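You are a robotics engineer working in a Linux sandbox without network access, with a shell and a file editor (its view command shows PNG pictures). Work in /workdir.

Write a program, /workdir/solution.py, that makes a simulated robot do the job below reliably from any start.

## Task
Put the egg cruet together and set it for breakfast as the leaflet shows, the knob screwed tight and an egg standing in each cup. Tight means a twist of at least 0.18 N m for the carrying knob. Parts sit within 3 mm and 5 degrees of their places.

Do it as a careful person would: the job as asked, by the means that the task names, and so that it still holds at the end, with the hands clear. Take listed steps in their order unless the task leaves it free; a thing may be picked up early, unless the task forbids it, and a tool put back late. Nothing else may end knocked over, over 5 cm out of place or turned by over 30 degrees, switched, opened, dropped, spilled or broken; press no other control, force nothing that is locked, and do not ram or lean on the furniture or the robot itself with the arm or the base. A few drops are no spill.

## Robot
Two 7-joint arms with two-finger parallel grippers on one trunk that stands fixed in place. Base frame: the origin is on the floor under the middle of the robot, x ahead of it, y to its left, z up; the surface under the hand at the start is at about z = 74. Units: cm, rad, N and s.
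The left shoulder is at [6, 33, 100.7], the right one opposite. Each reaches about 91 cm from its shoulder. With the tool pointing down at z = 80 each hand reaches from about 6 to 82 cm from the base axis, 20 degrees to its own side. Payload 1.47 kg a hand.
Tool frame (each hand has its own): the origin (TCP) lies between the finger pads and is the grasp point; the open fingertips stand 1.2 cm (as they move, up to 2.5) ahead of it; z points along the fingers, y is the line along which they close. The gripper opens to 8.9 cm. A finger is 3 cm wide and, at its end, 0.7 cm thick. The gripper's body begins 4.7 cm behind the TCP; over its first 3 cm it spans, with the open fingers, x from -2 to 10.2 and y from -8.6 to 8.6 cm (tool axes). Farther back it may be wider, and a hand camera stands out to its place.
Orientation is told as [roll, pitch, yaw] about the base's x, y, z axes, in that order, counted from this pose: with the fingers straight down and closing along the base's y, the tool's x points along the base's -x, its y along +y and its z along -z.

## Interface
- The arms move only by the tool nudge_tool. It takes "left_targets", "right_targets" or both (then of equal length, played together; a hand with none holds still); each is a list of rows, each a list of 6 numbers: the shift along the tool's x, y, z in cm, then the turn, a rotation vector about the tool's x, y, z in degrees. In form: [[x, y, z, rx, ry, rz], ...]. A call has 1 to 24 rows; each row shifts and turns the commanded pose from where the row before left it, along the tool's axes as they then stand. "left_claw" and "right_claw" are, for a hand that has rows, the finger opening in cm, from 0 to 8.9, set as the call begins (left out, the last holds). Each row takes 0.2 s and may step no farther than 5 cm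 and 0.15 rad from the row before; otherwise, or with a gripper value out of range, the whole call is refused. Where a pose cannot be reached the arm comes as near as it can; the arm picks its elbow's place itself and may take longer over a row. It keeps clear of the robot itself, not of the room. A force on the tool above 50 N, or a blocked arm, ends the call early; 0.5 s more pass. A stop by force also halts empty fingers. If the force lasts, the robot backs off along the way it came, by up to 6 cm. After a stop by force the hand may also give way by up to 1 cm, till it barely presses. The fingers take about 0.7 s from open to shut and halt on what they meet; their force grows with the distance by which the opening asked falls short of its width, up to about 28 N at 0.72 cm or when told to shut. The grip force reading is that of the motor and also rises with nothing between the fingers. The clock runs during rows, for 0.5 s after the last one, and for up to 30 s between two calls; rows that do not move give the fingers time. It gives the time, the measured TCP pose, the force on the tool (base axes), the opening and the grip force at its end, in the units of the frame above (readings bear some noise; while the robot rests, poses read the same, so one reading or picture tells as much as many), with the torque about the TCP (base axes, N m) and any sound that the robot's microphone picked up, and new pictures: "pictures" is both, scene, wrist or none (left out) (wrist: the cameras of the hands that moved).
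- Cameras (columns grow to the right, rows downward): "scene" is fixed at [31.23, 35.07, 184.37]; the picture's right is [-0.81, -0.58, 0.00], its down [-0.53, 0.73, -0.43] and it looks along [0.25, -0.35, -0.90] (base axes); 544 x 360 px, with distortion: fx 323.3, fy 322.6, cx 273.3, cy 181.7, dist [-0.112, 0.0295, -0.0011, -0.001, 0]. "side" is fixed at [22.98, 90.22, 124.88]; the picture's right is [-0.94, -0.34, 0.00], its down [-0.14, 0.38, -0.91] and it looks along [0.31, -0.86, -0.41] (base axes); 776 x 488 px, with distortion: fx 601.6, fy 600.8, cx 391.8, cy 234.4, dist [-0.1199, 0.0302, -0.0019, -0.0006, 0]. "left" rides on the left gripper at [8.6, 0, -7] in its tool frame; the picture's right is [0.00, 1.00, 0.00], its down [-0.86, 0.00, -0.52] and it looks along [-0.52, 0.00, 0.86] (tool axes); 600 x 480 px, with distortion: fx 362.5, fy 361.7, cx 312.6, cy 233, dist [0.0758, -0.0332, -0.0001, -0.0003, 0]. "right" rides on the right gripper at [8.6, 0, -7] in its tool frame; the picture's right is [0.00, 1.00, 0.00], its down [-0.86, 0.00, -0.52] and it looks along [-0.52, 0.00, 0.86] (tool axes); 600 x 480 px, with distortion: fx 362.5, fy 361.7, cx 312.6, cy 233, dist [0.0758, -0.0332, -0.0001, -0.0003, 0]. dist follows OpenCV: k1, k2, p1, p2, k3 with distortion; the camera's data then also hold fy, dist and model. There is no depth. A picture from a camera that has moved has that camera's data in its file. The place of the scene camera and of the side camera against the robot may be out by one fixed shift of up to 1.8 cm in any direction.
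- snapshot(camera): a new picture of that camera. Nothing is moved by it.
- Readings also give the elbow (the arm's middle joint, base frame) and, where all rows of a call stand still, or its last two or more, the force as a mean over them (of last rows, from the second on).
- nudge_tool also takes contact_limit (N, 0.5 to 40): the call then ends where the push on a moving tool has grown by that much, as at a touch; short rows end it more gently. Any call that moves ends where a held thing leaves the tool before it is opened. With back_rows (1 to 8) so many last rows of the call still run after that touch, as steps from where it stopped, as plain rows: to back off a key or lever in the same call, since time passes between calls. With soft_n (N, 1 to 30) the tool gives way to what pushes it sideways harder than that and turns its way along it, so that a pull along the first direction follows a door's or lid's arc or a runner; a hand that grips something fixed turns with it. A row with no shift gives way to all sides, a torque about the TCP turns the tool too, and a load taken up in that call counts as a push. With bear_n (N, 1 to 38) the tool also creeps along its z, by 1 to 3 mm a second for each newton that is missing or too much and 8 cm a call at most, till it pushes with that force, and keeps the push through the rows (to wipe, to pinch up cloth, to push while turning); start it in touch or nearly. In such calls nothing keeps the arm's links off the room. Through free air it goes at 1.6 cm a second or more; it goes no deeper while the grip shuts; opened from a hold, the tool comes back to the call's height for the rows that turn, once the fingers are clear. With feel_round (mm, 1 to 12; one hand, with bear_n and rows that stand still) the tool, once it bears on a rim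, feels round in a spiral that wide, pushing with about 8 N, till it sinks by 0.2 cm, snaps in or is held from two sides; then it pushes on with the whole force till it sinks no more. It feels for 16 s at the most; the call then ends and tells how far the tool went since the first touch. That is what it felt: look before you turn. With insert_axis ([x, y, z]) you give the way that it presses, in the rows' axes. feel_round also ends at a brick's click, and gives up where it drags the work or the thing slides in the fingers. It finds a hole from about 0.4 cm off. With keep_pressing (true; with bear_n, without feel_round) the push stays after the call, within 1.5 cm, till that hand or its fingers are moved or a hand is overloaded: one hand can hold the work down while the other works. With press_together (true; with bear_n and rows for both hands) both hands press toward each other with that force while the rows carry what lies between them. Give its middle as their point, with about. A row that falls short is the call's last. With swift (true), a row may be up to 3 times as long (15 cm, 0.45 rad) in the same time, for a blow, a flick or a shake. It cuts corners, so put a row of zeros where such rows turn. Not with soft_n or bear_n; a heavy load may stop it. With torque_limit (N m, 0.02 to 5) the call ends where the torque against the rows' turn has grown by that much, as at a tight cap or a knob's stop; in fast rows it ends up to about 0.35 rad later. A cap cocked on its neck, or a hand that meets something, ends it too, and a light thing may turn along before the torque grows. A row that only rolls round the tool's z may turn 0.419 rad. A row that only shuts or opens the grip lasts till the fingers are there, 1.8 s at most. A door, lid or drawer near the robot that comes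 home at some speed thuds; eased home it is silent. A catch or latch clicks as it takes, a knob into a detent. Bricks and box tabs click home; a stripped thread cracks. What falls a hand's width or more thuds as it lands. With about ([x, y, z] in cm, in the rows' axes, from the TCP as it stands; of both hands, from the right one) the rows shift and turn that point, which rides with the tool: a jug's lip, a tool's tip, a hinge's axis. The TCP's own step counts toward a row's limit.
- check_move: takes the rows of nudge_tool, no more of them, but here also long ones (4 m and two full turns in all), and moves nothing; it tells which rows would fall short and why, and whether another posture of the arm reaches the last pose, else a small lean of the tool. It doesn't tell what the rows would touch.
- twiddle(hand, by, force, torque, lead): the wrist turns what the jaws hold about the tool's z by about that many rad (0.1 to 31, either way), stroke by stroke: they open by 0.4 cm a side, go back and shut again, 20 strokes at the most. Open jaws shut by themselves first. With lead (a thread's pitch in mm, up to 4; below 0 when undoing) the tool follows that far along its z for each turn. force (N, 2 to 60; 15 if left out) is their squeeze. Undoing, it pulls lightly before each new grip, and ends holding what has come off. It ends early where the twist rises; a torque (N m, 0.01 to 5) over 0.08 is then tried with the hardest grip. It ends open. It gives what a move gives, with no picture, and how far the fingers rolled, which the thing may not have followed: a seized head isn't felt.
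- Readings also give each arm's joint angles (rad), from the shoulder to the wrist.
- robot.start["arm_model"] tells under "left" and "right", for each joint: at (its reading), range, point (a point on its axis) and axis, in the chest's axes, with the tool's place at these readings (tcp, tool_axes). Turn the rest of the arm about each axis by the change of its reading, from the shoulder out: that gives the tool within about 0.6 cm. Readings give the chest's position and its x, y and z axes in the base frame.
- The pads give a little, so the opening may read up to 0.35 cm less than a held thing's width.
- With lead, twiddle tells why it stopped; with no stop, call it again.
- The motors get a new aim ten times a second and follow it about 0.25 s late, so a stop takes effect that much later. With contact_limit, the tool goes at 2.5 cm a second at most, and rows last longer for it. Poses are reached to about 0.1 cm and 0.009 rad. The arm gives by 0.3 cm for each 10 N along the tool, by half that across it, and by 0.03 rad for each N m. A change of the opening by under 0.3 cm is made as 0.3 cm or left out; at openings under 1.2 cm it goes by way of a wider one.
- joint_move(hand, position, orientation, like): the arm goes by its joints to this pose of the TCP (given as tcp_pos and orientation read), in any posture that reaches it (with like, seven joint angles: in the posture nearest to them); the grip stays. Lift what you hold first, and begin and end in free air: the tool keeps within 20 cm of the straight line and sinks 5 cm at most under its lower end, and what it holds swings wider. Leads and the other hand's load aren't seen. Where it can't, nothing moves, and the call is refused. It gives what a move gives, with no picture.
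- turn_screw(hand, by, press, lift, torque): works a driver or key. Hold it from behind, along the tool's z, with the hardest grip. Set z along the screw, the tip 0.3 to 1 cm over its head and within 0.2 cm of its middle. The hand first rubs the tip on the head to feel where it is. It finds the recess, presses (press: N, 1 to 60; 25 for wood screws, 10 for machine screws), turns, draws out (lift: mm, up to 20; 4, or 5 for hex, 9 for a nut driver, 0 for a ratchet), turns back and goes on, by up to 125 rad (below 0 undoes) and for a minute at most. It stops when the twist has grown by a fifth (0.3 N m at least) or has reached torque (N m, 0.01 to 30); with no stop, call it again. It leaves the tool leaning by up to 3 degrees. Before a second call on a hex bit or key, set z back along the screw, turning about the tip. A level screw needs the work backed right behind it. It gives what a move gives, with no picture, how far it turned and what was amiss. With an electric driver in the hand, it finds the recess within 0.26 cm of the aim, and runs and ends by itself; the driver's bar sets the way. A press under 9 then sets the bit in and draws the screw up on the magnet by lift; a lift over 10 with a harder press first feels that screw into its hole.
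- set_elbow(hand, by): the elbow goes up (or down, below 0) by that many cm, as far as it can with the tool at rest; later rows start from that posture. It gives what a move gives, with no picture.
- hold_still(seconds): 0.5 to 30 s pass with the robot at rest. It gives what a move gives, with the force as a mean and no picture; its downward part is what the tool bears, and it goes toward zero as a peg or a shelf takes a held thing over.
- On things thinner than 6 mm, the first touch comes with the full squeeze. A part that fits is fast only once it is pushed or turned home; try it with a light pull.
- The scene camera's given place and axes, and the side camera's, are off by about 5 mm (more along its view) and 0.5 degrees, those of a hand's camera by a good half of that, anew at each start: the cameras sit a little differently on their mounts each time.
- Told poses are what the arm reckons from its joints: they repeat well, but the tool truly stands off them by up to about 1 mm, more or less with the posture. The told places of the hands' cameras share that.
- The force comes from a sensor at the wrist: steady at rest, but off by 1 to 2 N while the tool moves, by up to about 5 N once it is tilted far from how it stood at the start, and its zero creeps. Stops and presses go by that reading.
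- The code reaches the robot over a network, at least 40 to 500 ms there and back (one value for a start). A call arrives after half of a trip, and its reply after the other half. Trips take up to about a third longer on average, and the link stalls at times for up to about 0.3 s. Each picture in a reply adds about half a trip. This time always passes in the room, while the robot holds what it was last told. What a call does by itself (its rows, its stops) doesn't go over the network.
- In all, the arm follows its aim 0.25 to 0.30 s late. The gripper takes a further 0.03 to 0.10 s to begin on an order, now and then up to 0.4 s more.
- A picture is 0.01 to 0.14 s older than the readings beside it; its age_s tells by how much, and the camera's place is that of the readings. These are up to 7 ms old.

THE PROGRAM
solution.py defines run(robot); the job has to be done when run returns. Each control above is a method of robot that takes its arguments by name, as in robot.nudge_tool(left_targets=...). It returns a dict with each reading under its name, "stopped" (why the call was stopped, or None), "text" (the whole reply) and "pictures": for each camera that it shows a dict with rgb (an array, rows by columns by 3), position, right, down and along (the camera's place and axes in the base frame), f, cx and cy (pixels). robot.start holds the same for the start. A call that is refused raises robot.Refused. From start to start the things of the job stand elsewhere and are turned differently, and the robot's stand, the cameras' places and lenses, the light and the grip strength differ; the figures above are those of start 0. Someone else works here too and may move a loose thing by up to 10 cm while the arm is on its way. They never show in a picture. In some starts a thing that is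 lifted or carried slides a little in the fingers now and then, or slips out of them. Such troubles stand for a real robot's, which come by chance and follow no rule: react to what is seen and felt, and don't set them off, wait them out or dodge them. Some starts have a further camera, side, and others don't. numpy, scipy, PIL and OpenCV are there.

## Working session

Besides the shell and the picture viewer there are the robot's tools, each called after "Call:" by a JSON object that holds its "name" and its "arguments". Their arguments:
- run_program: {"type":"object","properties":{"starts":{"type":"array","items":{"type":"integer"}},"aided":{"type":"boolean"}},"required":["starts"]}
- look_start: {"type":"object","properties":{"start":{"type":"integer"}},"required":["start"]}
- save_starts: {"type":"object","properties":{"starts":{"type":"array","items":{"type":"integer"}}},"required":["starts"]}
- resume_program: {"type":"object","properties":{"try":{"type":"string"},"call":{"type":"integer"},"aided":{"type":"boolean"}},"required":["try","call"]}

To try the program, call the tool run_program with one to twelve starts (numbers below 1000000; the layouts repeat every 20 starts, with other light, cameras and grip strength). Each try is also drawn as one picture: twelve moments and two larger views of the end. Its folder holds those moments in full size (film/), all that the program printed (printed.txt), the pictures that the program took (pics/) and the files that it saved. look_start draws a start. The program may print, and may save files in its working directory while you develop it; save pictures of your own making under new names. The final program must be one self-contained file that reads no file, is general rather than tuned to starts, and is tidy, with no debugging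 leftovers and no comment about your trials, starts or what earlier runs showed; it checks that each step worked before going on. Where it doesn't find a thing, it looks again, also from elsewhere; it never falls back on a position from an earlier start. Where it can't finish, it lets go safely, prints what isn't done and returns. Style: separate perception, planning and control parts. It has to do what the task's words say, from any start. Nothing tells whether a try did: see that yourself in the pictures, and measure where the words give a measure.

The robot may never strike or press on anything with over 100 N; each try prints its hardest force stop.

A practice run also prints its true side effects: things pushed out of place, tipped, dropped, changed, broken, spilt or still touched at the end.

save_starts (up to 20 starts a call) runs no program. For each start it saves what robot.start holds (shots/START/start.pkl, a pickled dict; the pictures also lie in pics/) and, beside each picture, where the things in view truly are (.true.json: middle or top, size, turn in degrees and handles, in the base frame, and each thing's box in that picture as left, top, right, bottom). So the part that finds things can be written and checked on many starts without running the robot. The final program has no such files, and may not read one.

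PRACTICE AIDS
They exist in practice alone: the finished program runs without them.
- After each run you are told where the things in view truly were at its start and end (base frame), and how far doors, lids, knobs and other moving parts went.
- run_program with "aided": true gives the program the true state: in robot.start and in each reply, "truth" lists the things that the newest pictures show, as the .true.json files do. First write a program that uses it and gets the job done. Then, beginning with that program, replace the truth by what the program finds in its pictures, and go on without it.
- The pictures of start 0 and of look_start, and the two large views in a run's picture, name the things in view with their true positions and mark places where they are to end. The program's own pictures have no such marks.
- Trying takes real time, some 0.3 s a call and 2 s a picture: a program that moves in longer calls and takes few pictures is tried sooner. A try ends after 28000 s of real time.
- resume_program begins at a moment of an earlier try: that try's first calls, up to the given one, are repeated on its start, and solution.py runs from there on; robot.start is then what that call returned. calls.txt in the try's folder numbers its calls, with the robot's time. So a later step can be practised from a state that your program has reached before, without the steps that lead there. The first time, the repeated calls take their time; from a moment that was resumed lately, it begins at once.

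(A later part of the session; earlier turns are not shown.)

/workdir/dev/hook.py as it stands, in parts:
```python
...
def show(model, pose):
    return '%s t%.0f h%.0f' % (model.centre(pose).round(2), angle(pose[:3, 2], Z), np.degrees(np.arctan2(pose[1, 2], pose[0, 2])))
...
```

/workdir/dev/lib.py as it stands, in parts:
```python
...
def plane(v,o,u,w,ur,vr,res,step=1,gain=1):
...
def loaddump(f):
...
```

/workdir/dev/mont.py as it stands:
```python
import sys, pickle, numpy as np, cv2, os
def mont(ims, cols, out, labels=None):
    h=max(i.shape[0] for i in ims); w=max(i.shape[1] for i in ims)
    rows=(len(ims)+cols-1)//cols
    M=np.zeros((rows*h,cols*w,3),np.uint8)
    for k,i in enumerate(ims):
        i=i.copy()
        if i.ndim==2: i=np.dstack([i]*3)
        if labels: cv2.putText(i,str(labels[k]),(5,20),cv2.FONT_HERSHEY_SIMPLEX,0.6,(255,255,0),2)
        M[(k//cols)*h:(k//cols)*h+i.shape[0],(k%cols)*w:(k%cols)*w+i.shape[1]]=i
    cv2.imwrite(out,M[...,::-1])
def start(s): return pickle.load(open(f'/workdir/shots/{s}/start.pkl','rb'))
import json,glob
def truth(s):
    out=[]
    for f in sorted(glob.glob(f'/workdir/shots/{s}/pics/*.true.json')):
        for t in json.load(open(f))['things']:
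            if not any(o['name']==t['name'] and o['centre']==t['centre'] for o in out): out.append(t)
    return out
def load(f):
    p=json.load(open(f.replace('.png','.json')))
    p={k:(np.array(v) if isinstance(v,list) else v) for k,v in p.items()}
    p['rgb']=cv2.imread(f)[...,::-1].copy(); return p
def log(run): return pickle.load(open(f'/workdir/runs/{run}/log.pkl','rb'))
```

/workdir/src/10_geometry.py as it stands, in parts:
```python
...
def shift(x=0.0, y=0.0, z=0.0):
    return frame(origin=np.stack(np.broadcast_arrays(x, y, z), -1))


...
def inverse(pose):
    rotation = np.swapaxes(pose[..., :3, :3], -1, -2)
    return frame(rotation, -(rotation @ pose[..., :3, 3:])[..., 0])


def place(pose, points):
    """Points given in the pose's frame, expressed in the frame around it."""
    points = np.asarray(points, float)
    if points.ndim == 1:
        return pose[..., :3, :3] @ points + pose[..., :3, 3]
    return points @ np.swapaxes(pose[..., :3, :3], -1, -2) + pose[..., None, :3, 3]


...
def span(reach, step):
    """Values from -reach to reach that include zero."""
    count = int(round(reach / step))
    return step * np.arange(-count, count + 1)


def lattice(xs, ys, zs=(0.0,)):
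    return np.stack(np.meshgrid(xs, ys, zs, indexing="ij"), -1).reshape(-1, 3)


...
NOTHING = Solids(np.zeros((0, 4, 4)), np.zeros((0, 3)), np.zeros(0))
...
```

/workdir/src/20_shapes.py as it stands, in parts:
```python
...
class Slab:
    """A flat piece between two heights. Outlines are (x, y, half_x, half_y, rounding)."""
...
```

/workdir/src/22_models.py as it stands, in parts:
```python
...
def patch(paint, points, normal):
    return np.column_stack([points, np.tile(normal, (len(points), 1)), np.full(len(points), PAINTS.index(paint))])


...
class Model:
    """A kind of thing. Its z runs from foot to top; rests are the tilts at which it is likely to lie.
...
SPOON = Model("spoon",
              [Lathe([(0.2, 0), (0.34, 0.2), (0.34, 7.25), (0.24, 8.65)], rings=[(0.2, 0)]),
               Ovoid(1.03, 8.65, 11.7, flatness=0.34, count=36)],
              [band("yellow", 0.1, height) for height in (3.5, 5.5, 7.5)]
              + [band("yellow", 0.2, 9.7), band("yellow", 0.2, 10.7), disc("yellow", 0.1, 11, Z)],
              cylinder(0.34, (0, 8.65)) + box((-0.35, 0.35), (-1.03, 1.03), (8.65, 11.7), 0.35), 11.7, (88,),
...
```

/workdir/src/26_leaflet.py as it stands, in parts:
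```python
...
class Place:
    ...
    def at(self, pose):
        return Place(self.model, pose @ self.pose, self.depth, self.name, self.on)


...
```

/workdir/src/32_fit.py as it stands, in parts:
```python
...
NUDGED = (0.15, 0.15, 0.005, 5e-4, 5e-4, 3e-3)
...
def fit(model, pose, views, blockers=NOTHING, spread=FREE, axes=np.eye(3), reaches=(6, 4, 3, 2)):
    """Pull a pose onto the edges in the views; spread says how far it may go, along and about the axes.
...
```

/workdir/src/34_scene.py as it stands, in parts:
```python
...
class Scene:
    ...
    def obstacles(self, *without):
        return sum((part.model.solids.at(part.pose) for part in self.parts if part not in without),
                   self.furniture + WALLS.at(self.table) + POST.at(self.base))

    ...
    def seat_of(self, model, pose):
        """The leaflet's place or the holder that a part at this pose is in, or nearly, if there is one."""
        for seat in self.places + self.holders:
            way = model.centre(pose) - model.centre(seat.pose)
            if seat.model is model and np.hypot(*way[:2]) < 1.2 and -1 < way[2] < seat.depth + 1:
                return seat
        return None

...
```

```bash
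cd /workdir; cat src/34_scene.py; grep -n "1329\|1330\|1331\|1332\|1333\|1334" runs/027_start103/calls.txt | cut -c1-200 | head; ls runs/027_start103/pics | awk 'NR%60==0' | tr '\n' ' '
```

```text
@dataclass(eq=False)
class Part:
    """A loose thing, with how well it fitted the views that last showed it and, for a pot, its tones from close by."""
    model: Model
    pose: np.ndarray
    quality: float = 0.0
    tones: list = field(default_factory=list)
    fetched: bool = False

    def update(self, found, views, blockers):
        if np.linalg.norm(self.model.centre(found.pose) - self.centre) > 2:
            self.tones = []
        self.pose, self.quality = self.model.levelled(found.pose), found.quality
        if self.model is POT:
            self.tones += tones(self.pose, views, blockers)

    @property
    def centre(self):
        return self.model.centre(self.pose)


STOCK = {BAR: 1, SPOON: 4, EGG: 4, CUP: 4, COLUMN: 1, POT: 2, KNOB: 1}
SURE, LIKELY, DOUBTFUL = 0.5, 0.38, 0.25
LEANS = (30, 60, 120, 150)


class Scene:
    """What is known of the table and of everything on it."""

    def __init__(self, views):
        self.trays, self.holders, self.parts, self.filled = [], [], [], {}
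        self.snags = []  # tool poses at which taking or placing a part went wrong
        self.furniture = NOTHING
        self.set_base(shift(61, 4, 74 + BASE_THICKNESS))
        self.base_seen = self.find_base(views)

    def find_base(self, views):
        """Look for the base before the robot; tells whether it was found."""
        guesses = self.base @ turn(Z, span(8, 4))
        fits = [fit(BASE, pose, [view], spread=LEVEL) for view in views for _, pose in
                best_matches(BASE, guesses, lattice(span(16, 0.3), span(20, 0.3)), [view], 1)]
        best = max(fits, key=lambda f: f.quality, default=Fit(self.base))
        if best.quality > SURE:
            self.set_base(shift(z=(self.base - best.pose)[2, 3]) @ best.pose)
        return best.quality > SURE

    def set_base(self, pose):
        """The base stands near the table's middle."""
        self.base = pose
        self.table = shift(*pose[:3, 3]) @ shift(x=2, z=-BASE_THICKNESS)
        self.places = [step.at(pose) for step in LEAFLET_STEPS]

    def track_base(self, views):
        """The base isn't fixed: where the views show it well, take it to be there, with all that is on it."""
        blockers = self.obstacles()
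        for turns, shifts in ((span(12, 1), span(1.2, 0.1)), (span(32, 4), span(12, 0.3))):
            guesses = best_matches(BASE, self.base @ turn(Z, turns), lattice(shifts, shifts), views, 2, 0.3)
            fits = [fit(BASE, pose, views, blockers, SQUARE) for pose in [self.base] + [pose for _, pose in guesses]]
            found = max(fits, key=lambda f: f.outline)
            dbg('base', (found.pose - self.base)[:2, 3], np.degrees(rotation_between(self.base, found.pose))[2], 'q %.2f %.2f' % (found.outline, found.sight))  #DBG
            if found.outline > SURE or fits[0].sight < 0.35:
                break
        if found.outline > 0.7 and found.sight > 0.35:
            yaw = np.degrees(rotation_between(self.base, found.pose)[2])
            pose = shift(*(found.pose - self.base)[:2, 3]) @ self.base @ turn(Z, yaw)
            for thing in self.places + list(self.filled.values()):
                thing.pose = pose @ inverse(self.base) @ thing.pose
            self.base = pose

    def pinpoint(self, target, views):
        """The exact pose of a leaflet's place, which the views tell from the thing that it is in."""
        self.track_base(views)
        host = next((host for host in self.filled if host.name == target.on), Place(BASE, self.base))
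        part = self.filled.get(host, host)
        found = fit(host.model, part.pose, views, self.obstacles(part), NUDGED, reaches=(5, 3, 2))
        dbg('drift', host.model.name, host.model.centre(found.pose) - host.model.centre(host.pose), 'q %.2f %.2f' % (found.outline, found.sight))  #DBG
        pose = found.pose if found.outline > SURE and found.sight > 0.1 else part.pose
        return host.model.aligned(pose, host.pose) @ inverse(host.pose) @ target.pose

    @property
    def level(self):
        return self.table[2, 3]

    @property
    def wall(self):
        """The y of the wall at the table's right edge."""
        return place(self.table, -60 * Y)[1]

    def flats(self):
        """The tops that things rest on."""
        return sum((TRAY.solids.at(tray) for tray in self.trays), TABLE.solids.at(self.table) + BASE_SLAB.at(self.base))

    def obstacles(self, *without):
        return sum((part.model.solids.at(part.pose) for part in self.parts if part not in without),
                   self.furniture + WALLS.at(self.table) + POST.at(self.base))

    def blockers(self, part):
        """What may hide a part; the base hides what is in its seats, and a cup the lower half of its egg."""
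        seat = part and part.model is EGG and self.seat_of(EGG, part.pose)
        below_rim = cylinder(3.6, (0, seat.depth + 0.15)).at(seat.pose) if seat and seat.name else NOTHING
        return self.obstacles(part) + BASE_SLAB.at(self.base) + below_rim

    def ground(self, points):
        """The height of the flat top under each point."""
        flats = self.flats()
        over = flats.distances(points * [1, 1, 0] + (self.level + 0.4) * Z) < 0
        return np.where(over, flats.poses[:, 2, 3:] + flats.halves[:, 2:], self.level).max(0)

    def floor_spots(self, middle, offsets, blockers):
        """The spots on the flat tops at these offsets from the middle, as far as there is room on them."""
        spots = (middle + offsets) * [1, 1, 0]
        spots[:, 2] = self.ground(spots)
        return spots[blockers.distances(spots + 2.2 * Z).min(0) > -0.3]

    def let_fall(self, part):
        """Take a part that was lost in the air to be on the top below, until it is seen."""
        part.pose = shift(z=self.ground(part.centre[None])[0] - part.model.lowest(part.pose)) @ part.pose

    def seat_of(self, model, pose):
        """The leaflet's place or the holder that a part at this pose is in, or nearly, if there is one."""
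        for seat in self.places + self.holders:
            way = model.centre(pose) - model.centre(seat.pose)
            if seat.model is model and np.hypot(*way[:2]) < 1.2 and -1 < way[2] < seat.depth + 1:
                return seat
        return None

    def reopen_places(self):
        """A place counts as filled only while its part is in it."""
        self.filled = {goal: part for goal, part in self.filled.items()
                       if part in self.parts and self.seat_of(part.model, part.pose) is goal}

    def vacant(self, holder, newcomer):
        middle = holder.model.centre(holder.pose)
        return all(np.hypot(*(part.centre - middle)[:2]) > 4.3 for part in self.parts if part is not newcomer)

    # ---- the things that stay where they are ----

    def find_fixture(self, model, poses, shifts, views, spread=LEVEL):
        fits = [fit(model, pose, views, spread=spread) for _, pose in best_matches(model, poses, shifts, views, 3)]
        return max(fits, key=lambda f: f.quality, default=Fit(poses[0]))

    def find_table(self, views):
        found = self.find_fixture(TABLE, self.table[None], lattice((0,), span(5, 0.2)), views,
                                  (0.1, 1, 0.02, 1e-3, 1e-3, 1e-3))
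        dbg('table', self.table[:3, 3], found.pose[:3, 3], found.outline, found.paint)  #DBG
        if found.outline > SURE:
            self.table = found.pose

    def find_fixtures(self, views):
        """The trays beside the base, and the leaflet and the tea box behind it."""
        x, y = self.base[:2, 3]
        for side in (1, -1):
            tray = self.find_fixture(TRAY, shift(x + 2, y + 28 * side, self.level) @ turn(Z, span(10, 2)),
                                     lattice(span(7, 0.4), span(7, 0.4)), views)
            if tray.quality > DOUBTFUL:
                self.trays.append(tray.pose)
                if side < 0:
                    self.furniture += TRAY_FITTINGS.at(tray.pose)
                    self.holders = [holder.at(tray.pose) for holder in TRAY_HOLDERS]
        leaflet = self.find_fixture(LEAFLET, shift(x + 19, y, self.level + 0.1) @ turn(Z, span(10, 1.5)) @ LEAFLET_LEAN,
                                    lattice(span(6, 0.3), span(10, 0.4)), views)
        tea_box = self.find_fixture(TEA_BOX, shift(x + 28, y + 41, self.level) @ turn(Z, span(35, 5)),
                                    lattice(span(5, 0.4), span(10, 0.4)), views)
        dbg('teabox', (inverse(self.base) @ tea_box.pose)[:2, 3], np.degrees(np.arcsin(tea_box.pose[1, 0])), tea_box.outline, tea_box.paint)  #DBG
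        self.furniture += LEAFLET.solids.at(leaflet.pose) + TEA_BOX.solids.at(tea_box.pose).grown(0.5)

    # ---- the parts ----

    def nearest_views(self, views, point, count=3):
        """The views that have the point best in sight, the best one last."""
        seeing = [view for view in views if view.sees(point + lattice(span(2, 2), span(2, 2))).any()]
        return sorted(seeing, key=lambda view: view.pixel_size(point) * (2 - view.sees(point[None])[0]))[:count][::-1]

    def settle(self, model, pose, views, blockers, reaches=(8, 6, 4, 3, 2)):
        """Fit a part. If it nearly touches a top it does, and on a flat foot it stands squarely if it nearly does."""
        found = fit(model, pose, views, blockers, reaches=reaches)
        if model.reversible and found.pose[2, 2] < 0:
            found.pose = found.pose @ model.twins[-1]
        centre, seat = model.centre(found.pose), self.seat_of(model, found.pose)
        floors = [self.ground(centre[None])[0]] + ([seat.pose[2, 3]] if seat else [])
        upright = swing(found.pose[:3, 2], Z)[:3, :3] @ found.pose[:3, :3]
        squares = [fit(model, frame(upright, (*centre[:2], floor)), views, blockers, SQUARE, reaches=(6, 4, 3, 2))
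                   for floor in floors if model.stands and angle(found.pose[:3, 2], Z) < 7
                   and abs(centre[2] - model.height / 2 - floor) < 0.7]
        square = max(squares, key=lambda f: f.quality, default=Fit(pose))
        if squares and square.quality > found.quality - 0.07:
            return square
        gap = self.flats().distances(place(found.pose, model.hull[::3])).min()
        if abs(gap) < 0.25 and not seat:
            found.pose = shift(z=-gap) @ found.pose
        return found

    def plausible(self, model, pose, *without):
        """Whether a part at this pose is low enough to be supported and is not inside anything but the given parts."""
        centre, surface = model.centre(pose), place(pose, model.hull[::23])
        if any(np.linalg.norm(part.centre - centre) < 1.5
               for part in self.parts if part.model is model and part not in without):
            return False
        if self.seat_of(model, pose):
            return True
        inside = self.obstacles(*without).distances(centre + 0.6 * (surface - centre)).min(0) < -0.1
        height = (surface[:, 2] - self.ground(surface)).min()
        sunk = height < -0.7 and self.flats().distances(surface).min() < -0.4
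        return height < 8 and not sunk and inside.mean() < 0.3

    def locate(self, part, views):
        """Fit a part anew where it was, or else tipped over, or else lying near; tells whether the views show it."""
        model, blockers, seat = part.model, self.blockers(part), self.seat_of(part.model, part.pose)

        def matches(poses, count, shifts=lattice(span(2, 0.2), span(2, 0.2), span(0.5, 0.5))):
            return [pose for _, pose in best_matches(model, poses, shifts, views, count, apart=0.5)]

        def best_fit(guesses):
            fits = [self.settle(model, guess, views, blockers) for guess in guesses]
            return max((f for f in fits if self.plausible(model, f.pose, part)),
                       key=lambda f: f.quality, default=Fit(part.pose))

        guesses = [part.pose] + [part.pose @ shift(z=model.height) @ turn(Y, 180)] * (model in (EGG, POT))
        swivels = shift(*part.centre) @ turn(Z, span(20, 10)) @ shift(*-part.centre) @ part.pose
        found = best_fit(guesses + ([seat.pose] if seat else []) + matches(swivels, 2))
        if found.quality < (0.78 if model is EGG else 0.55):
            tipped = best_fit(list(found.pose @ model.tumbles) + matches(part.pose @ model.tumbles, 4))
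            dbg('tipped', show(model, found.pose), '%.2f' % found.quality, show(model, tipped.pose), '%.2f' % tipped.quality)  #DBG
            found = tipped if tipped.quality > found.quality + 0.05 else found
        spots = self.floor_spots(part.centre, lattice(span(6, 0.3), span(6, 0.3)), blockers)
        if found.quality < SURE and len(spots):
            near = best_fit(pose for tilt in model.rests + LEANS
                            for pose in matches(model.resting((tilt,), 10), 3, spots))
            dbg('near', show(model, near.pose), '%.2f' % near.quality)  #DBG
            found = near if near.quality > max(found.quality + 0.05, SURE - 0.05) else found
        dbg('locate', model.name, show(model, found.pose), 'q %.2f %.2f %.1f' % (found.outline, found.paint, found.sight), err(model, found.pose))  #DBG
        if found.quality > LIKELY:
            part.update(found, views, blockers)
        return found.quality > LIKELY

    def confirm(self, part, views, limits=(0.35, 8, 40)):
        """Whether the views show a part just where it is taken to be."""
        near = self.nearest_views(views, part.centre, 4)
        found = fit(part.model, part.pose, near, self.blockers(part), reaches=(4, 3, 2)) if near else Fit(part.pose)
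        dbg('confirm', part.model.name, '%.2f' % found.quality, part.model.deviation(found.pose, part.pose))  #DBG
        return found.quality > LIKELY and (part.model.deviation(found.pose, part.pose) < limits).all()

    def search(self, model, views, tilts):
        """Sightings of a model on the flat tops, in holders and in the leaflet's places."""
        poses = model.resting(tilts, 7.5 if model in (BAR, SPOON) else 15)
        paints = np.unique(np.concatenate(model.spots)[:, 6]).astype(int)
        tile, blockers, candidates = lattice(span(3.6, 0.4), span(3.6, 0.4)), self.blockers(None), []
        for corner in lattice(span(38, 7.6), span(53, 7.6)):
            shifts = self.floor_spots(self.table[:3, 3] + corner, tile, blockers)
            near = self.nearest_views(views, shifts.mean(0) + 2 * Z) if len(shifts) else []
            if any(view.hints(shifts + 1.5 * Z, paints) for view in near):
                candidates += best_matches(model, poses, shifts, near, 3)
        candidates.sort(key=lambda c: -c[0])
        guesses = [pose for score, pose in candidates if score > 0.45 * candidates[0][0]]
        on_base = [BASE_SLAB.at(self.base).distances(model.centre(pose))[0, 0] < 3.2 for pose in guesses]
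        guesses = [pose for pose, on in zip(guesses, on_base) if on][:4] \
            + [pose for pose, on in zip(guesses, on_base) if not on][:36]
        for seat in self.holders + self.places:
            if seat.model is model:
                near = self.nearest_views(views, model.centre(seat.pose))
                seated = best_matches(model, seat.pose[None], tile / 4.5, near, 1)
                guesses += [pose for score, pose in seated if score > 0.15]
        sightings = []
        for pose in guesses:
            near = self.nearest_views(views, model.centre(pose), 4)
            found = self.settle(model, pose, near, blockers) if near else Fit(pose)
            if found.quality > DOUBTFUL and self.plausible(model, found.pose):
                sightings.append(Part(model, model.levelled(found.pose), found.quality))
        return sightings

    def missing(self, model):
        return STOCK[model] - sum(part.model is model for part in self.parts)

    def adopt(self, sightings, least):
        for part in sorted(sightings, key=lambda part: -part.quality):
            if self.missing(part.model) and part.quality > least and self.plausible(part.model, part.pose):
                self.parts.append(part)
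                dbg('found', part.model.name, show(part.model, part.pose), 'q %.2f' % part.quality, err(part.model, part.pose))  #DBG

    def find_parts(self, views):
        """Take up the missing parts that show clearly; gives the doubtful sightings of the rest, the best first."""
        sightings = []
        for tilts in (None, LEANS):
            for model in filter(self.missing, STOCK):
                sightings += self.search(model, views, tilts or model.rests)
                self.adopt(sightings, SURE)
        return sorted((part for part in sightings if self.missing(part.model)), key=lambda part: -part.quality)


565:565 1331.1 s joint_move
566:566 1333.2 s joint_move
567:567 1334.4 s nudge_tool
1329:1329 3006.2 s joint_move
1330:1330 3007.2 s nudge_tool
1331:1331 3008.8 s nudge_tool
1332:1332 3011.1 s nudge_tool
1333:1333 3012.8 s nudge_tool
1334:1334 3025.7 s nudge_tool
098_left.png 1088_right.png 1192_left.png 1300_left.png 1389_right.png 1489_right.png 1595_right.png 1711_right.png 1804_right.png 1901_right.png 199_left.png 298_left.png 417_left.png 528_right.png 657_right.png 784_right.png 900_right.png 
```

```bash
cd /workdir; cat > dev/t60.py <<'E'
exec(open('/workdir/dev/lib.py').read())
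ims=[];lab=[]
for n in ('1330_aim','1785_aim'):
    views,sc,part,d=loaddump(f'/workdir/runs/027_start103/d{n}.pkl'); v=views[0]
    ims.append(np.clip(v.image,0,255).astype(np.uint8)); lab.append(n)
    t=sc.trays[-1]; print(t[:3,3], np.degrees(np.arctan2(t[1,0],t[0,0])), [h.pose[:3,3] for h in sc.holders[4:]])
for n in ('1797_inspect',):
    views,sc,part,d=loaddump(f'/workdir/runs/027_start103/d{n}.pkl')
    t=sc.trays[-1]
    for v in views:
        im=plane(v,place(t,np.array([8.5,4,3.7])),t[:3,1],-t[:3,0],(-9,9),(-3,3),0.03,gain=1.5)
        ims.append(im); lab.append(n)
W=np.vstack([np.hstack(ims[:2]),np.hstack(ims[2:])[:, :1200]])
cv2.imwrite('/workdir/tmp/a.png',W[...,::-1])
E
python dev/t60.py
```

```text
[ 65.431 -26.114  73.882] -0.06673461507995734 [array([ 73.945, -15.374,  74.776]), array([ 73.94 , -19.874,  74.773]), array([ 73.935, -24.374,  74.771]), array([ 73.93 , -28.874,  74.769])]
[ 65.431 -26.114  73.882] -0.06673461507995734 [array([ 73.945, -15.374,  74.776]), array([ 73.94 , -19.874,  74.773]), array([ 73.935, -24.374,  74.771]), array([ 73.93 , -28.874,  74.769])]
```

View /workdir/tmp/a.png

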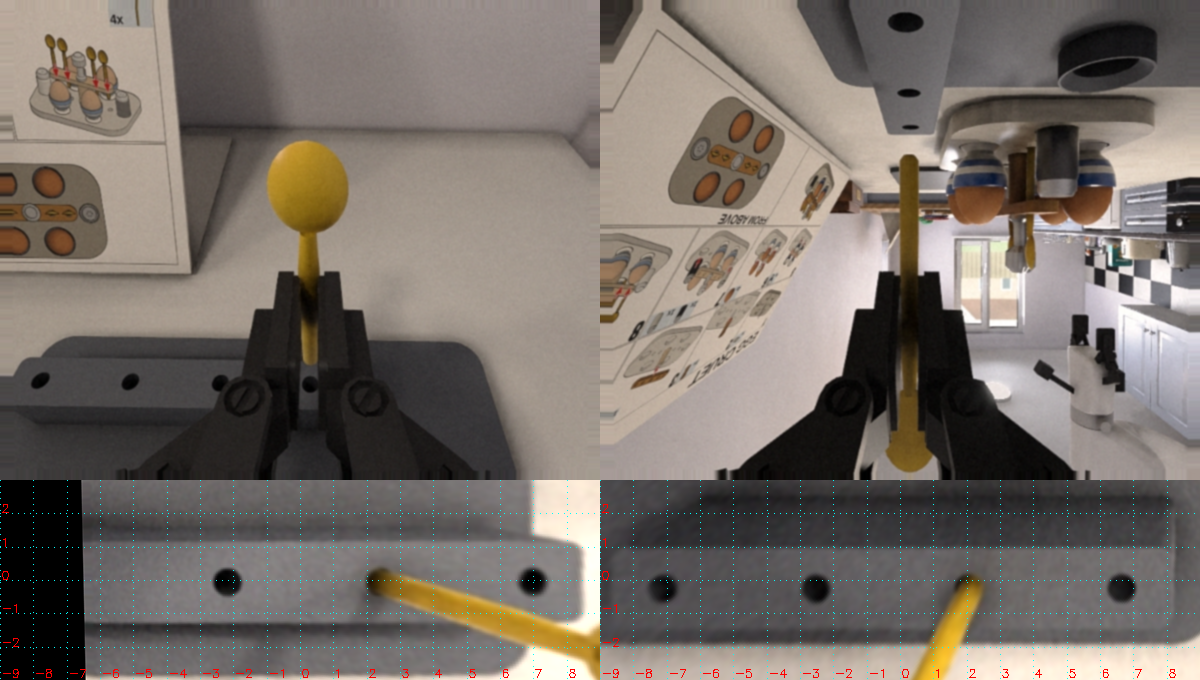

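```bash
cd /workdir; cat src/20_shapes.py src/32_fit.py
```

```text
# ======================================================================================
# Models: what the things look like and the room they take
# ======================================================================================
# A shape tells, for eyes given in its own frame, the edges that a camera sees there:
# points, tangents and which of them show.


class Lathe:
    """A turned shape: a profile of (radius, height) points and the rings that show on it."""

    def __init__(self, profile, rings=(), step=0.3):
        self.profile = np.array(profile, float)
        samples, normals = [], []
        for start, end in zip(self.profile, self.profile[1:]):
            count = max(1, int(round(np.linalg.norm(end - start) / step)))
            samples += [start + (end - start) * (k + 0.5) / count for k in range(count)]
            normals += [unit([end[1] - start[1], start[0] - end[0]])] * count
        self.samples, self.normals = np.array(samples), np.array(normals)
        circles = [rounded_outline(radius, radius, radius, step) for radius, _ in rings]
        self.ring_points = np.concatenate([np.zeros((0, 3))] + [c[0] + r[1] * Z for c, r in zip(circles, rings)])
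        self.ring_tangents = np.cross(Z, np.concatenate([np.zeros((0, 3))] + [c[1] for c in circles]))

    def radius(self, heights):
        return np.interp(heights, self.profile[:, 1], self.profile[:, 0], left=0, right=0)

    def edges(self, eyes):
        (radius, height), (outward, upward) = np.tile(self.samples.T, 2), np.tile(self.normals.T, 2)
        cosine = (radius - upward * (eyes[:, 2:] - height) / np.maximum(outward, 1e-3)) \
            / np.maximum(np.hypot(eyes[:, :1], eyes[:, 1:2]), 1e-3)
        bearing = np.arctan2(eyes[:, 1:2], eyes[:, :1]) \
            + np.repeat([1, -1], len(self.samples)) * np.arccos(np.clip(cosine, -1, 1))
        radial = np.stack([np.cos(bearing), np.sin(bearing), 0 * bearing], -1)
        points = radial * radius[:, None] + np.outer(height, Z)
        tangents = unit(np.cross(radial * outward[:, None] + np.outer(upward, Z), eyes[:, None] - points))
        repeat = (len(eyes), 1, 1)
        points = np.concatenate([points, np.tile(self.ring_points, repeat)], 1)
        tangents = np.concatenate([tangents, np.tile(self.ring_tangents, repeat)], 1)
        exists = np.concatenate([np.abs(cosine) < 1, np.ones((len(eyes), len(self.ring_points)), bool)], 1)
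        return points, tangents, exists & ~self.hides(points, eyes)

    def hides(self, points, eyes):
        steps = np.array([0.1, 0.25, 0.5, 0.8, 1.2, 1.7, 2.3, 3.0, 3.8, 4.7])
        probes = points + steps[:, None, None, None] * unit(eyes[:, None] - points)
        return (np.hypot(probes[..., 0], probes[..., 1]) < self.radius(probes[..., 2]) - 0.02).any(0)


class Ovoid:
    """A smooth egg shape on the z axis; taper narrows its top, flatness squashes it along x."""

    def __init__(self, radius, bottom, top, taper=0.0, flatness=1.0, count=48):
        latitude = np.linspace(-np.pi / 2, np.pi / 2, 91)
        self.centre = Z * (bottom + top) / 2
        self.radii = radius * np.cos(latitude) * (1 - taper * np.sin(latitude))
        self.heights = (top - bottom) / 2 * np.sin(latitude)
        self.slopes = np.arctan2(-np.gradient(self.radii), np.gradient(self.heights))
        self.scale = np.array([flatness, 1, 1])
        self.bearings = np.linspace(0, 2 * np.pi, count, endpoint=False)[:, None]

    def edges(self, eyes):
        eyes = ((eyes - self.centre) / self.scale)[:, None]
        ahead = unit(eyes)
        across = unit(np.cross(ahead, Z) + 1e-6 * X)
        sideways = np.cos(self.bearings) * across + np.sin(self.bearings) * np.cross(ahead, across)
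        normals = sideways
        for _ in range(3):
            slopes = np.arcsin(np.clip(normals[..., 2:], -1, 1))
            points = unit(normals * [1, 1, 0]) * np.interp(slopes, self.slopes, self.radii) \
                + Z * np.interp(slopes, self.slopes, self.heights)
            lean = (sideways * points).sum(-1) / (ahead * (eyes - points)).sum(-1)
            normals = unit(sideways + lean[..., None] * ahead)
        tangents = unit(np.cross(normals, eyes - points) * self.scale)
        return points * self.scale + self.centre, tangents, np.ones(points.shape[:2], bool)


class Slab:
    """A flat piece between two heights. Outlines are (x, y, half_x, half_y, rounding)."""

    def __init__(self, bottom, top, outlines=(), holes=(), step=0.3):
        pieces = []
        for outline, is_hole in [(o, False) for o in outlines] + [(h, True) for h in holes]:
            points, normals = rounded_outline(*outline[2:], step)
            for height, face in ((top, Z), (bottom, -Z)):
                faces = np.tile(face, (len(points), 1))
                pieces.append((points + [*outline[:2], height], np.cross(Z, normals),
                               faces, faces if is_hole else normals))
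        self.points, self.tangents, self.faces, self.walls = map(np.concatenate, zip(*pieces))

    def edges(self, eyes):
        sight = eyes[:, None] - self.points
        shows = ((sight * self.faces).sum(-1) > 0) | ((sight * self.walls).sum(-1) > 0)
        repeat = (len(eyes), 1, 1)
        return np.tile(self.points, repeat), np.tile(self.tangents, repeat), shows


@dataclass
class Trace:
    """A model's visible edge points in one view, set against the edges of the picture."""
    points: np.ndarray
    normals: np.ndarray
    gradients: np.ndarray
    offsets: np.ndarray
    lengths: np.ndarray
    sureness: np.ndarray
    in_sight: float

    def jacobian(self, pivot):
        """How the offsets answer to a shift and to a turn about the pivot."""
        return np.hstack([self.gradients, np.cross(self.points - pivot, self.gradients)])


def trace(model, pose, view, blockers, reach, drift=(0, 0)):
    points, tangents, shows = (part[0] for part in model.edges(place(inverse(pose), view.eye)[None]))
    points, tangents = place(pose, points[shows]), tangents[shows] @ pose[:3, :3].T
    clear = view.sees(points, blockers)
    if clear.sum() < 8:
        return None
    points, tangents = points[clear], tangents[clear]
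    pixels, depth = view.project(points)
    along = view.project(points + 0.01 * tangents)[0] - pixels
    normals = unit(along[:, ::-1] * [1, -1])
    gradients = np.column_stack([normals * view.focal, -((pixels - view.centre) * normals).sum(1)])
    offsets, sureness = view.find_edges(pixels + drift, normals, reach)
    lengths = np.minimum(np.linalg.norm(along, axis=1) * depth / (0.01 * view.focal[0]), 1)
    return Trace(points, normals, gradients / depth[:, None] @ view.pose[:3, :3].T,
                 offsets, lengths, sureness, clear.mean())


def robust_step(jacobian, offsets, weights, prior, excess, reach):
    """Least squares that gives up on stray edges; prior is an information matrix, excess the way from its mean."""
    step = np.zeros(jacobian.shape[1])
    for scale in np.geomspace(reach, max(0.3 * reach, 0.9), 5):
        trust = 0.5 * weights / (1 + ((offsets - jacobian @ step) / scale) ** 2) ** 2
        step = np.linalg.solve(jacobian.T @ (jacobian * trust[:, None]) + prior,
                               jacobian.T @ (trust * offsets) - prior @ excess)
    return step


@dataclass
class Fit:
    """A pose with the share of its outline that lies on edges and of its paint that is right.

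    Sight counts the views that had it in sight, each by the share of the outline it could see.
    """
    pose: np.ndarray
    outline: float = 0.0
    paint: float = 0.0
    sight: float = 0.0

    @property
    def quality(self):
        return self.outline * (0.3 + 0.7 * self.paint) * min(1.0, 0.5 + self.sight)


FREE = (1.0, 1.0, 1.0, 0.3, 0.3, 0.3)
LEVEL = (1.0, 1.0, 0.05, 0.002, 0.002, 0.1)
SQUARE = (1.0, 1.0, 0.01, 0.002, 0.002, 0.1)
NUDGED = (0.15, 0.15, 0.005, 5e-4, 5e-4, 3e-3)
SLIDING = (0.3, 0.3, 0.005, 5e-4, 5e-4, 0.03)


def fit(model, pose, views, blockers=NOTHING, spread=FREE, axes=np.eye(3), reaches=(6, 4, 3, 2)):
    """Pull a pose onto the edges in the views; spread says how far it may go, along and about the axes.

    Each view but the last may be a pixel or so off, so the result agrees best with the last one.
    """
    slack = np.repeat([1.2] * (len(views) - 1) + [0.3], 2)
    prior = np.diag(np.concatenate([np.zeros(6), slack ** -2]))
    basis = np.kron(np.eye(2), axes)
    prior[:6, :6] = basis @ np.diag(np.array(spread) ** -2.0) @ basis.T
    excess = np.zeros(len(prior))
    for reach in reaches:
        pivot = model.centre(pose)
        traces = {k: t for k, view in enumerate(views)
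                  if (t := trace(model, pose, view, blockers, reach, excess[6 + 2 * k:8 + 2 * k]))}
        if not traces:
            return Fit(pose)
        jacobian = np.vstack([np.hstack([t.jacobian(pivot), np.kron(np.eye(len(views))[k], t.normals)])
                              for k, t in traces.items()])
        offsets, lengths, sureness = (np.concatenate([getattr(t, name) for t in traces.values()])
                                      for name in ("offsets", "lengths", "sureness"))
        step = robust_step(jacobian, offsets, lengths * sureness, prior, excess, reach)
        excess += step
        pose = moved(pose, step[:6], pivot)
    on_edge = sureness * np.exp(-0.5 * ((offsets - jacobian @ step) / 1.1) ** 2)
    return Fit(pose, np.average(on_edge, weights=lengths), paint_agreement(model, pose, views, blockers),
               sum(t.in_sight for t in traces.values()))


def paint_agreement(model, pose, views, blockers):
    values = []
    for view in views:
        spots, paints, facing = model.paint(place(inverse(pose), view.eye)[None])
        spots = place(pose, spots)
        shows = facing[0] & view.sees(spots, blockers)
        columns, rows = np.rint(view.project(spots[shows])[0]).clip(0, view.size - 1).astype(int).T
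        values += list(view.cues[DIRECTIONS + paints[shows], rows, columns] / 255)
    return np.mean(values) if values else 0.5


def tones(pose, views, blockers):
    """How light the spots on a pot's body are against the pale things round it."""
    values = []
    for view in views:
        spots, _, facing = POT.paint(place(inverse(pose), view.eye)[None])
        spots = place(pose, spots[facing[0] & (spots[:, 2] < 4)])
        pixels = view.project(spots[view.sees(spots, blockers)])[0]
        values += list((view.lookup(view.image, pixels) / view.white).mean(1))
    return values


def spread_picks(weights, count):
    """For each row of weights, so many indices spread evenly over its weight."""
    sums = np.cumsum(weights + 1e-9, axis=1)
    marks = (np.arange(count) + 0.5) / count * sums[:, -1:]
    return (sums[:, None] < marks[..., None]).sum(2)


def match(model, poses, shifts, view, edge_count=48, paint_count=12):
    """How much the view looks like the model at each pose (rows) moved by each shift (columns)."""
    eyes = place(inverse(poses), view.eye - shifts.mean(0))
    points, tangents, shows = model.edges(eyes)
    lengths = np.linalg.norm(np.cross(tangents, unit(eyes[:, None] - points)), axis=2)
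    picks = spread_picks(shows * lengths, edge_count)[..., None]
    points, tangents = np.take_along_axis(points, picks, 1), np.take_along_axis(tangents, picks, 1)
    central = shift(*shifts.mean(0)) @ poses
    along = view.project(place(central, points + 0.01 * tangents))[0] - view.project(place(central, points))[0]
    directions = np.rint(np.arctan2(-along[..., 0], along[..., 1]) * DIRECTIONS / np.pi).astype(int) % DIRECTIONS
    spots, paints, facing = model.paint(eyes)
    picks = spread_picks(facing, paint_count)
    channels = np.concatenate([directions, DIRECTIONS + paints[picks]], 1).astype(np.int32)
    lens = view.pose[:3, :3] @ np.array([[view.focal[0], 0, 0], [0, view.focal[1], 0], [*(view.centre + 0.5), 1]])
    rays = ((place(poses, np.concatenate([points, spots[picks]], 1)) - view.eye) @ lens).astype(np.float32)
    steps = (shifts @ lens).astype(np.float32)
    depth = np.maximum(rays[..., 2:] + steps[:, 2], 1)
    columns, rows = (((rays[..., k:k + 1] + steps[:, k]) / depth).clip(0, int(view.size[k]) - 1).astype(np.int32)
                     for k in (0, 1))
    values = view.cues.ravel().take((channels[..., None] * int(view.size[1]) + rows) * int(view.size[0]) + columns)
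    return values[:, :edge_count].mean(1) / 255 * (0.3 + 0.7 * values[:, edge_count:].mean(1) / 255)


def best_matches(model, poses, shifts, views, count, apart=1.0):
    """The best scores over all views with their poses; each differs from the better ones in place or direction."""
    centres = model.centre(poses).mean(0) + shifts
    total, weight = np.zeros((len(poses), len(shifts))), np.full(len(shifts), 0.15)
    for view in views:
        sees = view.sees(centres) if model.height else np.ones(len(shifts), bool)
        if sees.any():
            total[:, sees] += match(model, poses, shifts[sees], view)
            weight += sees
    scores, found = total / weight, []
    for _ in range(count):
        row, column = np.unravel_index(scores.argmax(), scores.shape)
        if scores[row, column] <= 0:
            break
        found.append((scores[row, column], shift(*shifts[column]) @ poses[row]))
        alike = angle(poses[:, :3, 2], poses[row, :3, 2]) < 40
        scores[np.ix_(alike, np.linalg.norm(shifts - shifts[column], axis=1) <= apart)] = 0
    return found


def calibrate(views, base):
    """The correction to a hand camera's told mount, and the base's pose, from views of the base."""
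    spread = np.concatenate([[1, 1, 0.07, 0.002, 0.002, 0.1], [0.4] * 3, [0.007] * 3, [0.8] * 2 * len(views)])
    excess, mount = np.zeros(len(spread)), np.eye(4)
    sights = [fit(BASE, pose, [view], POST.at(pose), LEVEL[:2] + (0.5,) + LEVEL[3:]) for view in views
              for _, pose in best_matches(BASE, base[None], lattice(span(1.6, 0.1), span(1.6, 0.1)), [view], 1)]
    targets = []
    for view, sight in zip(views, sights):
        found = trace(BASE, sight.pose, view, POST.at(sight.pose), 2) if sight.quality > 0.35 else None
        if found:
            pixels = view.project(found.points)[0] + found.offsets[:, None] * found.normals
            targets.append((view, place(inverse(sight.pose), found.points), pixels, found))
    for reach in (30, 8, 3, 2) if targets else ():
        rows, offsets = [], []
        for k, (view, local, pixels, found) in enumerate(targets):
            view.pose = view.told @ mount
            camera = -found.jacobian(view.eye) @ np.kron(np.eye(2), view.pose[:3, :3])
            rows.append(np.hstack([found.jacobian(base[:3, 3]), camera, np.kron(np.eye(len(views))[k], found.normals)]))
            miss = pixels - view.project(place(base, local))[0] - excess[12 + 2 * k:14 + 2 * k]
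            offsets.append((miss * found.normals).sum(1))
        weights = np.concatenate([found.sureness * found.lengths for *_, found in targets])
        step = robust_step(np.vstack(rows), np.concatenate(offsets), weights, np.diag(spread ** -2), excess, reach)
        excess += step
        base, mount = moved(base, step[:6], base[:3, 3]), mount @ moved(np.eye(4), step[6:12], np.zeros(3))
    return mount, base, len(targets)
```

```bash
cd /workdir; cat > dev/t61.py <<'E'
exec(open('/workdir/dev/lib.py').read())
import sys
VERBOSE=False
def rack(r,hx=1.25,hy=8.4,outline=True):
    return Model("rack",[Slab(-0.1,0,[(0,0,hx,hy,0)]*outline,step=0.5) ] *outline+[Slab(-0.1,0,holes=[(0,y,r,r,r) for y in span(6.75,4.5)],step=0.15)],[patch("dark",lattice((0,),span(6.75,4.5)),Z)],NOTHING)
for f in ['027_start103/d1797','027_start103/d1406','027_start103/d1013','027_start103/d921']+[x[14:-12] for x in glob.glob('/workdir/runs/027_start11[135]/d6[5-9]*_inspect.pkl')]:
    views,sc,part,d=loaddump(f'/workdir/runs/{f}_inspect.pkl')
    if part.model is not SPOON or not sc.seat_of(SPOON,part.pose) or sc.seat_of(SPOON,part.pose).name: continue
    t=sc.trays[-1]; p0=t@shift(8.5,4,4.0); B=sum((p.model.solids.at(p.pose) for p in sc.parts+[part]),NOTHING)
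    out=[]
    for r in (0.38,0.42,0.46):
        g=fit(rack(r,outline=False),p0,views,B,(0.5,0.5,0.5,1e-3,1e-3,0.02),reaches=(8,6,4,3,2))
        out.append('r%.2f q%.2f'%(r,g.outline))
    g=fit(rack(0.42,outline=False),p0,views,B,(0.5,0.5,0.5,1e-3,1e-3,0.02),reaches=(8,6,4,3,2))
    best=max(((fit(rack(0.42,hx,hy),g.pose,views,B,(1e-3,)*3+(1e-4,)*3,reaches=(2,)).outline,hx,hy) for hx in (1.1,1.15,1.2,1.25,1.3) for hy in (8.1,8.2,8.25,8.3,8.4,8.5)))
    print(f,out,(inverse(t)@g.pose)[:3,3],g.pose[:3,3],np.round(best,2))
E
python dev/t61.py
```

```text
Traceback (most recent call last):
  File "/workdir/dev/t61.py", line 12, in <module>
    g=fit(rack(r,outline=False),p0,views,B,(0.5,0.5,0.5,1e-3,1e-3,0.02),reaches=(8,6,4,3,2))
          ~~~~^^^^^^^^^^^^^^^^^
  File "/workdir/dev/t61.py", line 5, in rack
    return Model("rack",[Slab(-0.1,0,[(0,0,hx,hy,0)]*outline,step=0.5) ] *outline+[Slab(-0.1,0,holes=[(0,y,r,r,r) for y in span(6.75,4.5)],step=0.15)],[patch("dark",lattice((0,),span(6.75,4.5)),Z)],NOTHING)
                         ~~~~^^^^^^^^^^^^^^^^^^^^^^^^^^^^^^^^^^^^^^^^^
  File "/workdir/src/20_shapes.py", line 86, in __init__
    self.points, self.tangents, self.faces, self.walls = map(np.concatenate, zip(*pieces))
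    ^^^^^^^^^^^^^^^^^^^^^^^^^^^^^^^^^^^^^^^^^^^^^^^^^^
ValueError: not enough values to unpack (expected 4, got 0)
```

```bash
cd /workdir; python - <<'E'
import re
s=open('dev/t61.py').read()
s=s.replace("[Slab(-0.1,0,[(0,0,hx,hy,0)]*outline,step=0.5) ] *outline","([Slab(-0.1,0,[(0,0,hx,hy,0)],step=0.5)] if outline else [])")
open('dev/t61.py','w').write(s)
E
grep -n "def span" -A6 src/10_geometry.py; python dev/t61.py
```

```text
68:def span(reach, step):
69-    """Values from -reach to reach that include zero."""
70-    count = int(round(reach / step))
71-    return step * np.arange(-count, count + 1)
72-
73-
74-def lattice(xs, ys, zs=(0.0,)):
027_start103/d1797 ['r0.38 q0.10', 'r0.42 q0.10', 'r0.46 q0.10'] [8.676 3.912 3.69 ] [ 74.117 -22.214  77.562] [0.39 1.2  8.5 ]
027_start103/d1406 ['r0.38 q0.08', 'r0.42 q0.08', 'r0.46 q0.07'] [8.479 4.038 3.834] [ 73.92  -22.088  77.707] [0.42 1.2  8.3 ]
027_start103/d1013 ['r0.38 q0.12', 'r0.42 q0.14', 'r0.46 q0.16'] [8.773 3.885 4.55 ] [ 74.216 -22.241  78.422] [0.12 1.15 8.5 ]
027_start103/d921 ['r0.38 q0.08', 'r0.42 q0.08', 'r0.46 q0.08'] [8.597 4.078 3.842] [ 74.039 -22.048  77.714] [0.49 1.2  8.1 ]
027_start113/d652 ['r0.38 q0.09', 'r0.42 q0.08', 'r0.46 q0.08'] [8.475 3.862 4.206] [ 68.858 -27.071  78.081] [0.41 1.2  8.3 ]
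027_start115/d667 ['r0.38 q0.07', 'r0.42 q0.07', 'r0.46 q0.08'] [8.401 3.914 3.749] [ 69.019 -27.437  77.64 ] [0.37 1.15 8.1 ]
```

```bash
cd /workdir; sed -i 's/span(6.75,4.5)/(-6.75,-2.25,2.25,6.75)/g' dev/t61.py; python dev/t61.py
```

```text
027_start103/d1797 ['r0.38 q0.93', 'r0.42 q0.90', 'r0.46 q0.65'] [8.51  3.917 4.041] [ 73.951 -22.209  77.913] [0.84 1.2  8.3 ]
027_start103/d1406 ['r0.38 q0.96', 'r0.42 q0.93', 'r0.46 q0.70'] [8.458 3.899 4.037] [ 73.9   -22.227  77.91 ] [0.86 1.2  8.2 ]
027_start103/d1013 ['r0.38 q0.87', 'r0.42 q0.83', 'r0.46 q0.63'] [8.555 3.866 3.918] [ 73.997 -22.26   77.79 ] [0.79 1.2  8.25]
027_start103/d921 ['r0.38 q0.87', 'r0.42 q0.87', 'r0.46 q0.68'] [8.473 3.913 4.054] [ 73.914 -22.212  77.926] [0.81 1.2  8.2 ]
027_start113/d652 ['r0.38 q0.85', 'r0.42 q0.72', 'r0.46 q0.54'] [8.436 3.893 4.029] [ 68.819 -27.041  77.904] [0.7  1.2  8.25]
027_start115/d667 ['r0.38 q0.94', 'r0.42 q0.88', 'r0.46 q0.69'] [8.4   3.953 3.962] [ 69.018 -27.398  77.854] [0.81 1.2  8.2 ]
```

```bash
cd /workdir; grep -n "def block" -A14 src/10_geometry.py; grep -n "def sees" -A10 src/30_view.py; grep -n "class Load" -A16 src/42_routes.py; cat dev/ed.py; grep -n "RACK" src/*.py dev/lib.py dev/hook.py | cut -c1-150
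```

```text
125:    def block(self, points, eye):
126-        """Which of the points are hidden from the eye."""
127-        start = self.to_local(points)
128-        way = self.to_local(eye[None]) - start + 1e-9
129-        first, second = (-self.halves[:, None] - start) / way, (self.halves[:, None] - start) / way
130-        enter = np.maximum(np.minimum(first, second).max(2), 0.25 / np.linalg.norm(eye - points, axis=1))
131-        leave = np.minimum(np.maximum(first, second).min(2), 1)
132-        inside = self.local_distances(start + way * ((enter + leave) / 2)[..., None]) < 0
133-        return ((enter < leave) & inside).any(0)
134-
135-
136-NOTHING = Solids(np.zeros((0, 4, 4)), np.zeros((0, 3)), np.zeros(0))
137-
138-
139-def box(xs, ys, zs, rounding=0.0):
49:    def sees(self, points, blockers=NOTHING):
50-        pixels, depth = self.project(points)
51-        return (depth > 1) & self.lookup(self.valid, pixels) & ~(self.hand + blockers).block(points, self.eye)
52-
53-    @cached_property
54-    def grain(self):
55-        """Per pixel, the direction across the edge as a doubled-angle phasor as long as the contrast."""
56-        dx, dy = (cv2.Sobel(self.image, cv2.CV_32F, *order, scale=1 / 8) for order in ((1, 0), (0, 1)))
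57-        real, imaginary = (cv2.blur(cv2.transform(part, np.full((1, 3), 1 / 3, np.float32)), (3, 3))
58-                           for part in (dx * dx - dy * dy, 2 * dx * dy))
59-        return ((real + 1j * imaginary) / np.maximum(np.hypot(real, imaginary), 1e-6) ** 0.5).astype(np.complex64)
2:class Load:
3-    """What a hand carries on its way: its opening, and spheres round the held part in the tool's frame."""
4-    width: float
5-    centres: np.ndarray = field(default_factory=lambda: np.zeros((0, 3)))
6-
7-    def spheres(self, tools):
8-        centres = np.concatenate([hand_centres(self.width), self.centres])
9-        return place(tools, centres), np.concatenate([HAND_RADII, np.full(len(self.centres), 0.2)])
10-
11-
12-def arm_solids(body, joints):
13-    """The room that an arm takes."""
14-    links = body.links(joints[None])
15-    centres = np.concatenate([body.spheres(links)[0], place(body.tool(joints[None])[0], np.outer((-1, -8, -16), Z))])
16-    radii = np.concatenate([ARM_SPHERES[:, 4], (7, 11, 6)])
17-    return Solids(frame(origin=centres), np.outer(radii, (1, 1, 1)), radii)
18-
def rep(name, old, new, count=1):
    import glob
    p=glob.glob(f'/workdir/src/{name}*.py')[0]; s=open(p).read()
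    assert old in s, (name, old[:60])
    open(p,'w').write(s.replace(old,new) if count==0 else s.replace(old,new,count))
def cut(name, a, b, new):
    import glob
    p=glob.glob(f'/workdir/src/{name}*.py')[0]; s=open(p).read()
    i=s.index(a); j=s.index(b,i) if b else len(s)
    open(p,'w').write(s[:i]+new+s[j:])
src/22_models.py:158:RACK = box((7.2, 9.8), (-4.3, 12.3), (0, 3.7))
src/22_models.py:159:RACK_HOLES = [(8.5, y) for y in (10.75, 6.25, 1.75, -2.75)]
src/22_models.py:160:TRAY_FITTINGS = sum((cylinder(2.0, (0, 1.8), x, y) for x, y in RINGS), RACK)
src/26_leaflet.py:49:                + [Place(SPOON, shift(x, y, TRAY_HEIGHT), 2.8) for x, y in RACK_HOLES])
```

```bash
cd /workdir; cat > dev/t62.py <<'E'
exec(open('/workdir/dev/lib.py').read())
import sys
VERBOSE=False
H=(-6.75,-2.25,2.25,6.75)
R=Model("rack",[Slab(-0.1,0,[(0,0,1.2,8.25,0)],step=0.5),Slab(-0.1,0,holes=[(0,y,.39,.39,.39) for y in H],step=0.15)],[patch("dark",lattice((0,),H),Z)],NOTHING)
for f in ['1330_aim','1785_aim','1800_ready','1018_ready','926_ready','887_ready']:
    views,sc,part,d=loaddump(f'/workdir/runs/027_start103/d{f}.pkl')
    t=sc.trays[-1]; p0=t@shift(8.45,3.9,4.0); B=sc.obstacles()+part.model.solids.at(d['pose'])
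    for sp in (NUDGED,(0.3,0.3,0.15,5e-4,5e-4,0.01)):
        g=fit(R,p0,views,B,sp,reaches=(8,5,3,2))
        print(f,g.pose[:3,3],'%.2f %.2f %.2f'%(g.outline,g.paint,g.sight), place(g.pose,np.array([0,-6.75,0])))
    print('   tip',d['pose'][:3,3], show(SPOON,d['pose']))
E
python dev/t62.py
```

```text
1330_aim [ 73.909 -22.208  77.872] 0.89 1.00 0.17 [ 73.9   -28.958  77.869]
1330_aim [ 73.904 -22.202  77.868] 0.89 1.00 0.17 [ 73.888 -28.952  77.864]
   tip [ 73.989 -28.863  80.136] [ 73.99 -28.85  85.99] t0 h82
1785_aim [ 73.94  -22.126  77.873] 0.88 1.00 0.67 [ 73.934 -28.876  77.87 ]
1785_aim [ 73.94  -22.192  77.901] 0.89 1.00 0.67 [ 73.94  -28.942  77.898]
   tip [ 73.921 -19.891  80.038] [ 73.93 -19.88  85.89] t0 h62
1800_ready [ 73.89  -22.24   77.873] 0.89 0.99 0.96 [ 73.879 -28.99   77.869]
1800_ready [ 73.903 -22.234  77.926] 0.89 0.99 0.96 [ 73.891 -28.984  77.923]
   tip [ 73.808 -19.869  74.807] [ 73.89 -19.78  80.66] t1 h48
1018_ready [ 73.912 -22.206  77.872] 0.86 1.00 0.46 [ 73.904 -28.956  77.869]
1018_ready [ 73.912 -22.202  77.864] 0.87 1.00 0.46 [ 73.905 -28.952  77.861]
   tip [ 73.931 -15.573  74.702] [ 73.92 -15.61  80.55] t0 h-112
926_ready [ 73.923 -22.209  77.872] 0.88 1.00 0.59 [ 73.918 -28.959  77.869]
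926_ready [ 73.922 -22.219  77.896] 0.88 1.00 0.59 [ 73.919 -28.969  77.893]
   tip [ 74.032 -19.833  74.801] [ 73.94 -19.88  80.65] t1 h-155
887_ready [ 73.88  -22.208  77.872] 0.88 0.67 0.76 [ 73.873 -28.958  77.869]
887_ready [ 73.881 -22.205  77.863] 0.88 0.67 0.76 [ 73.874 -28.955  77.859]
   tip [ 73.983 -24.481  74.799] [ 73.82 -24.2   80.64] t3 h120
```

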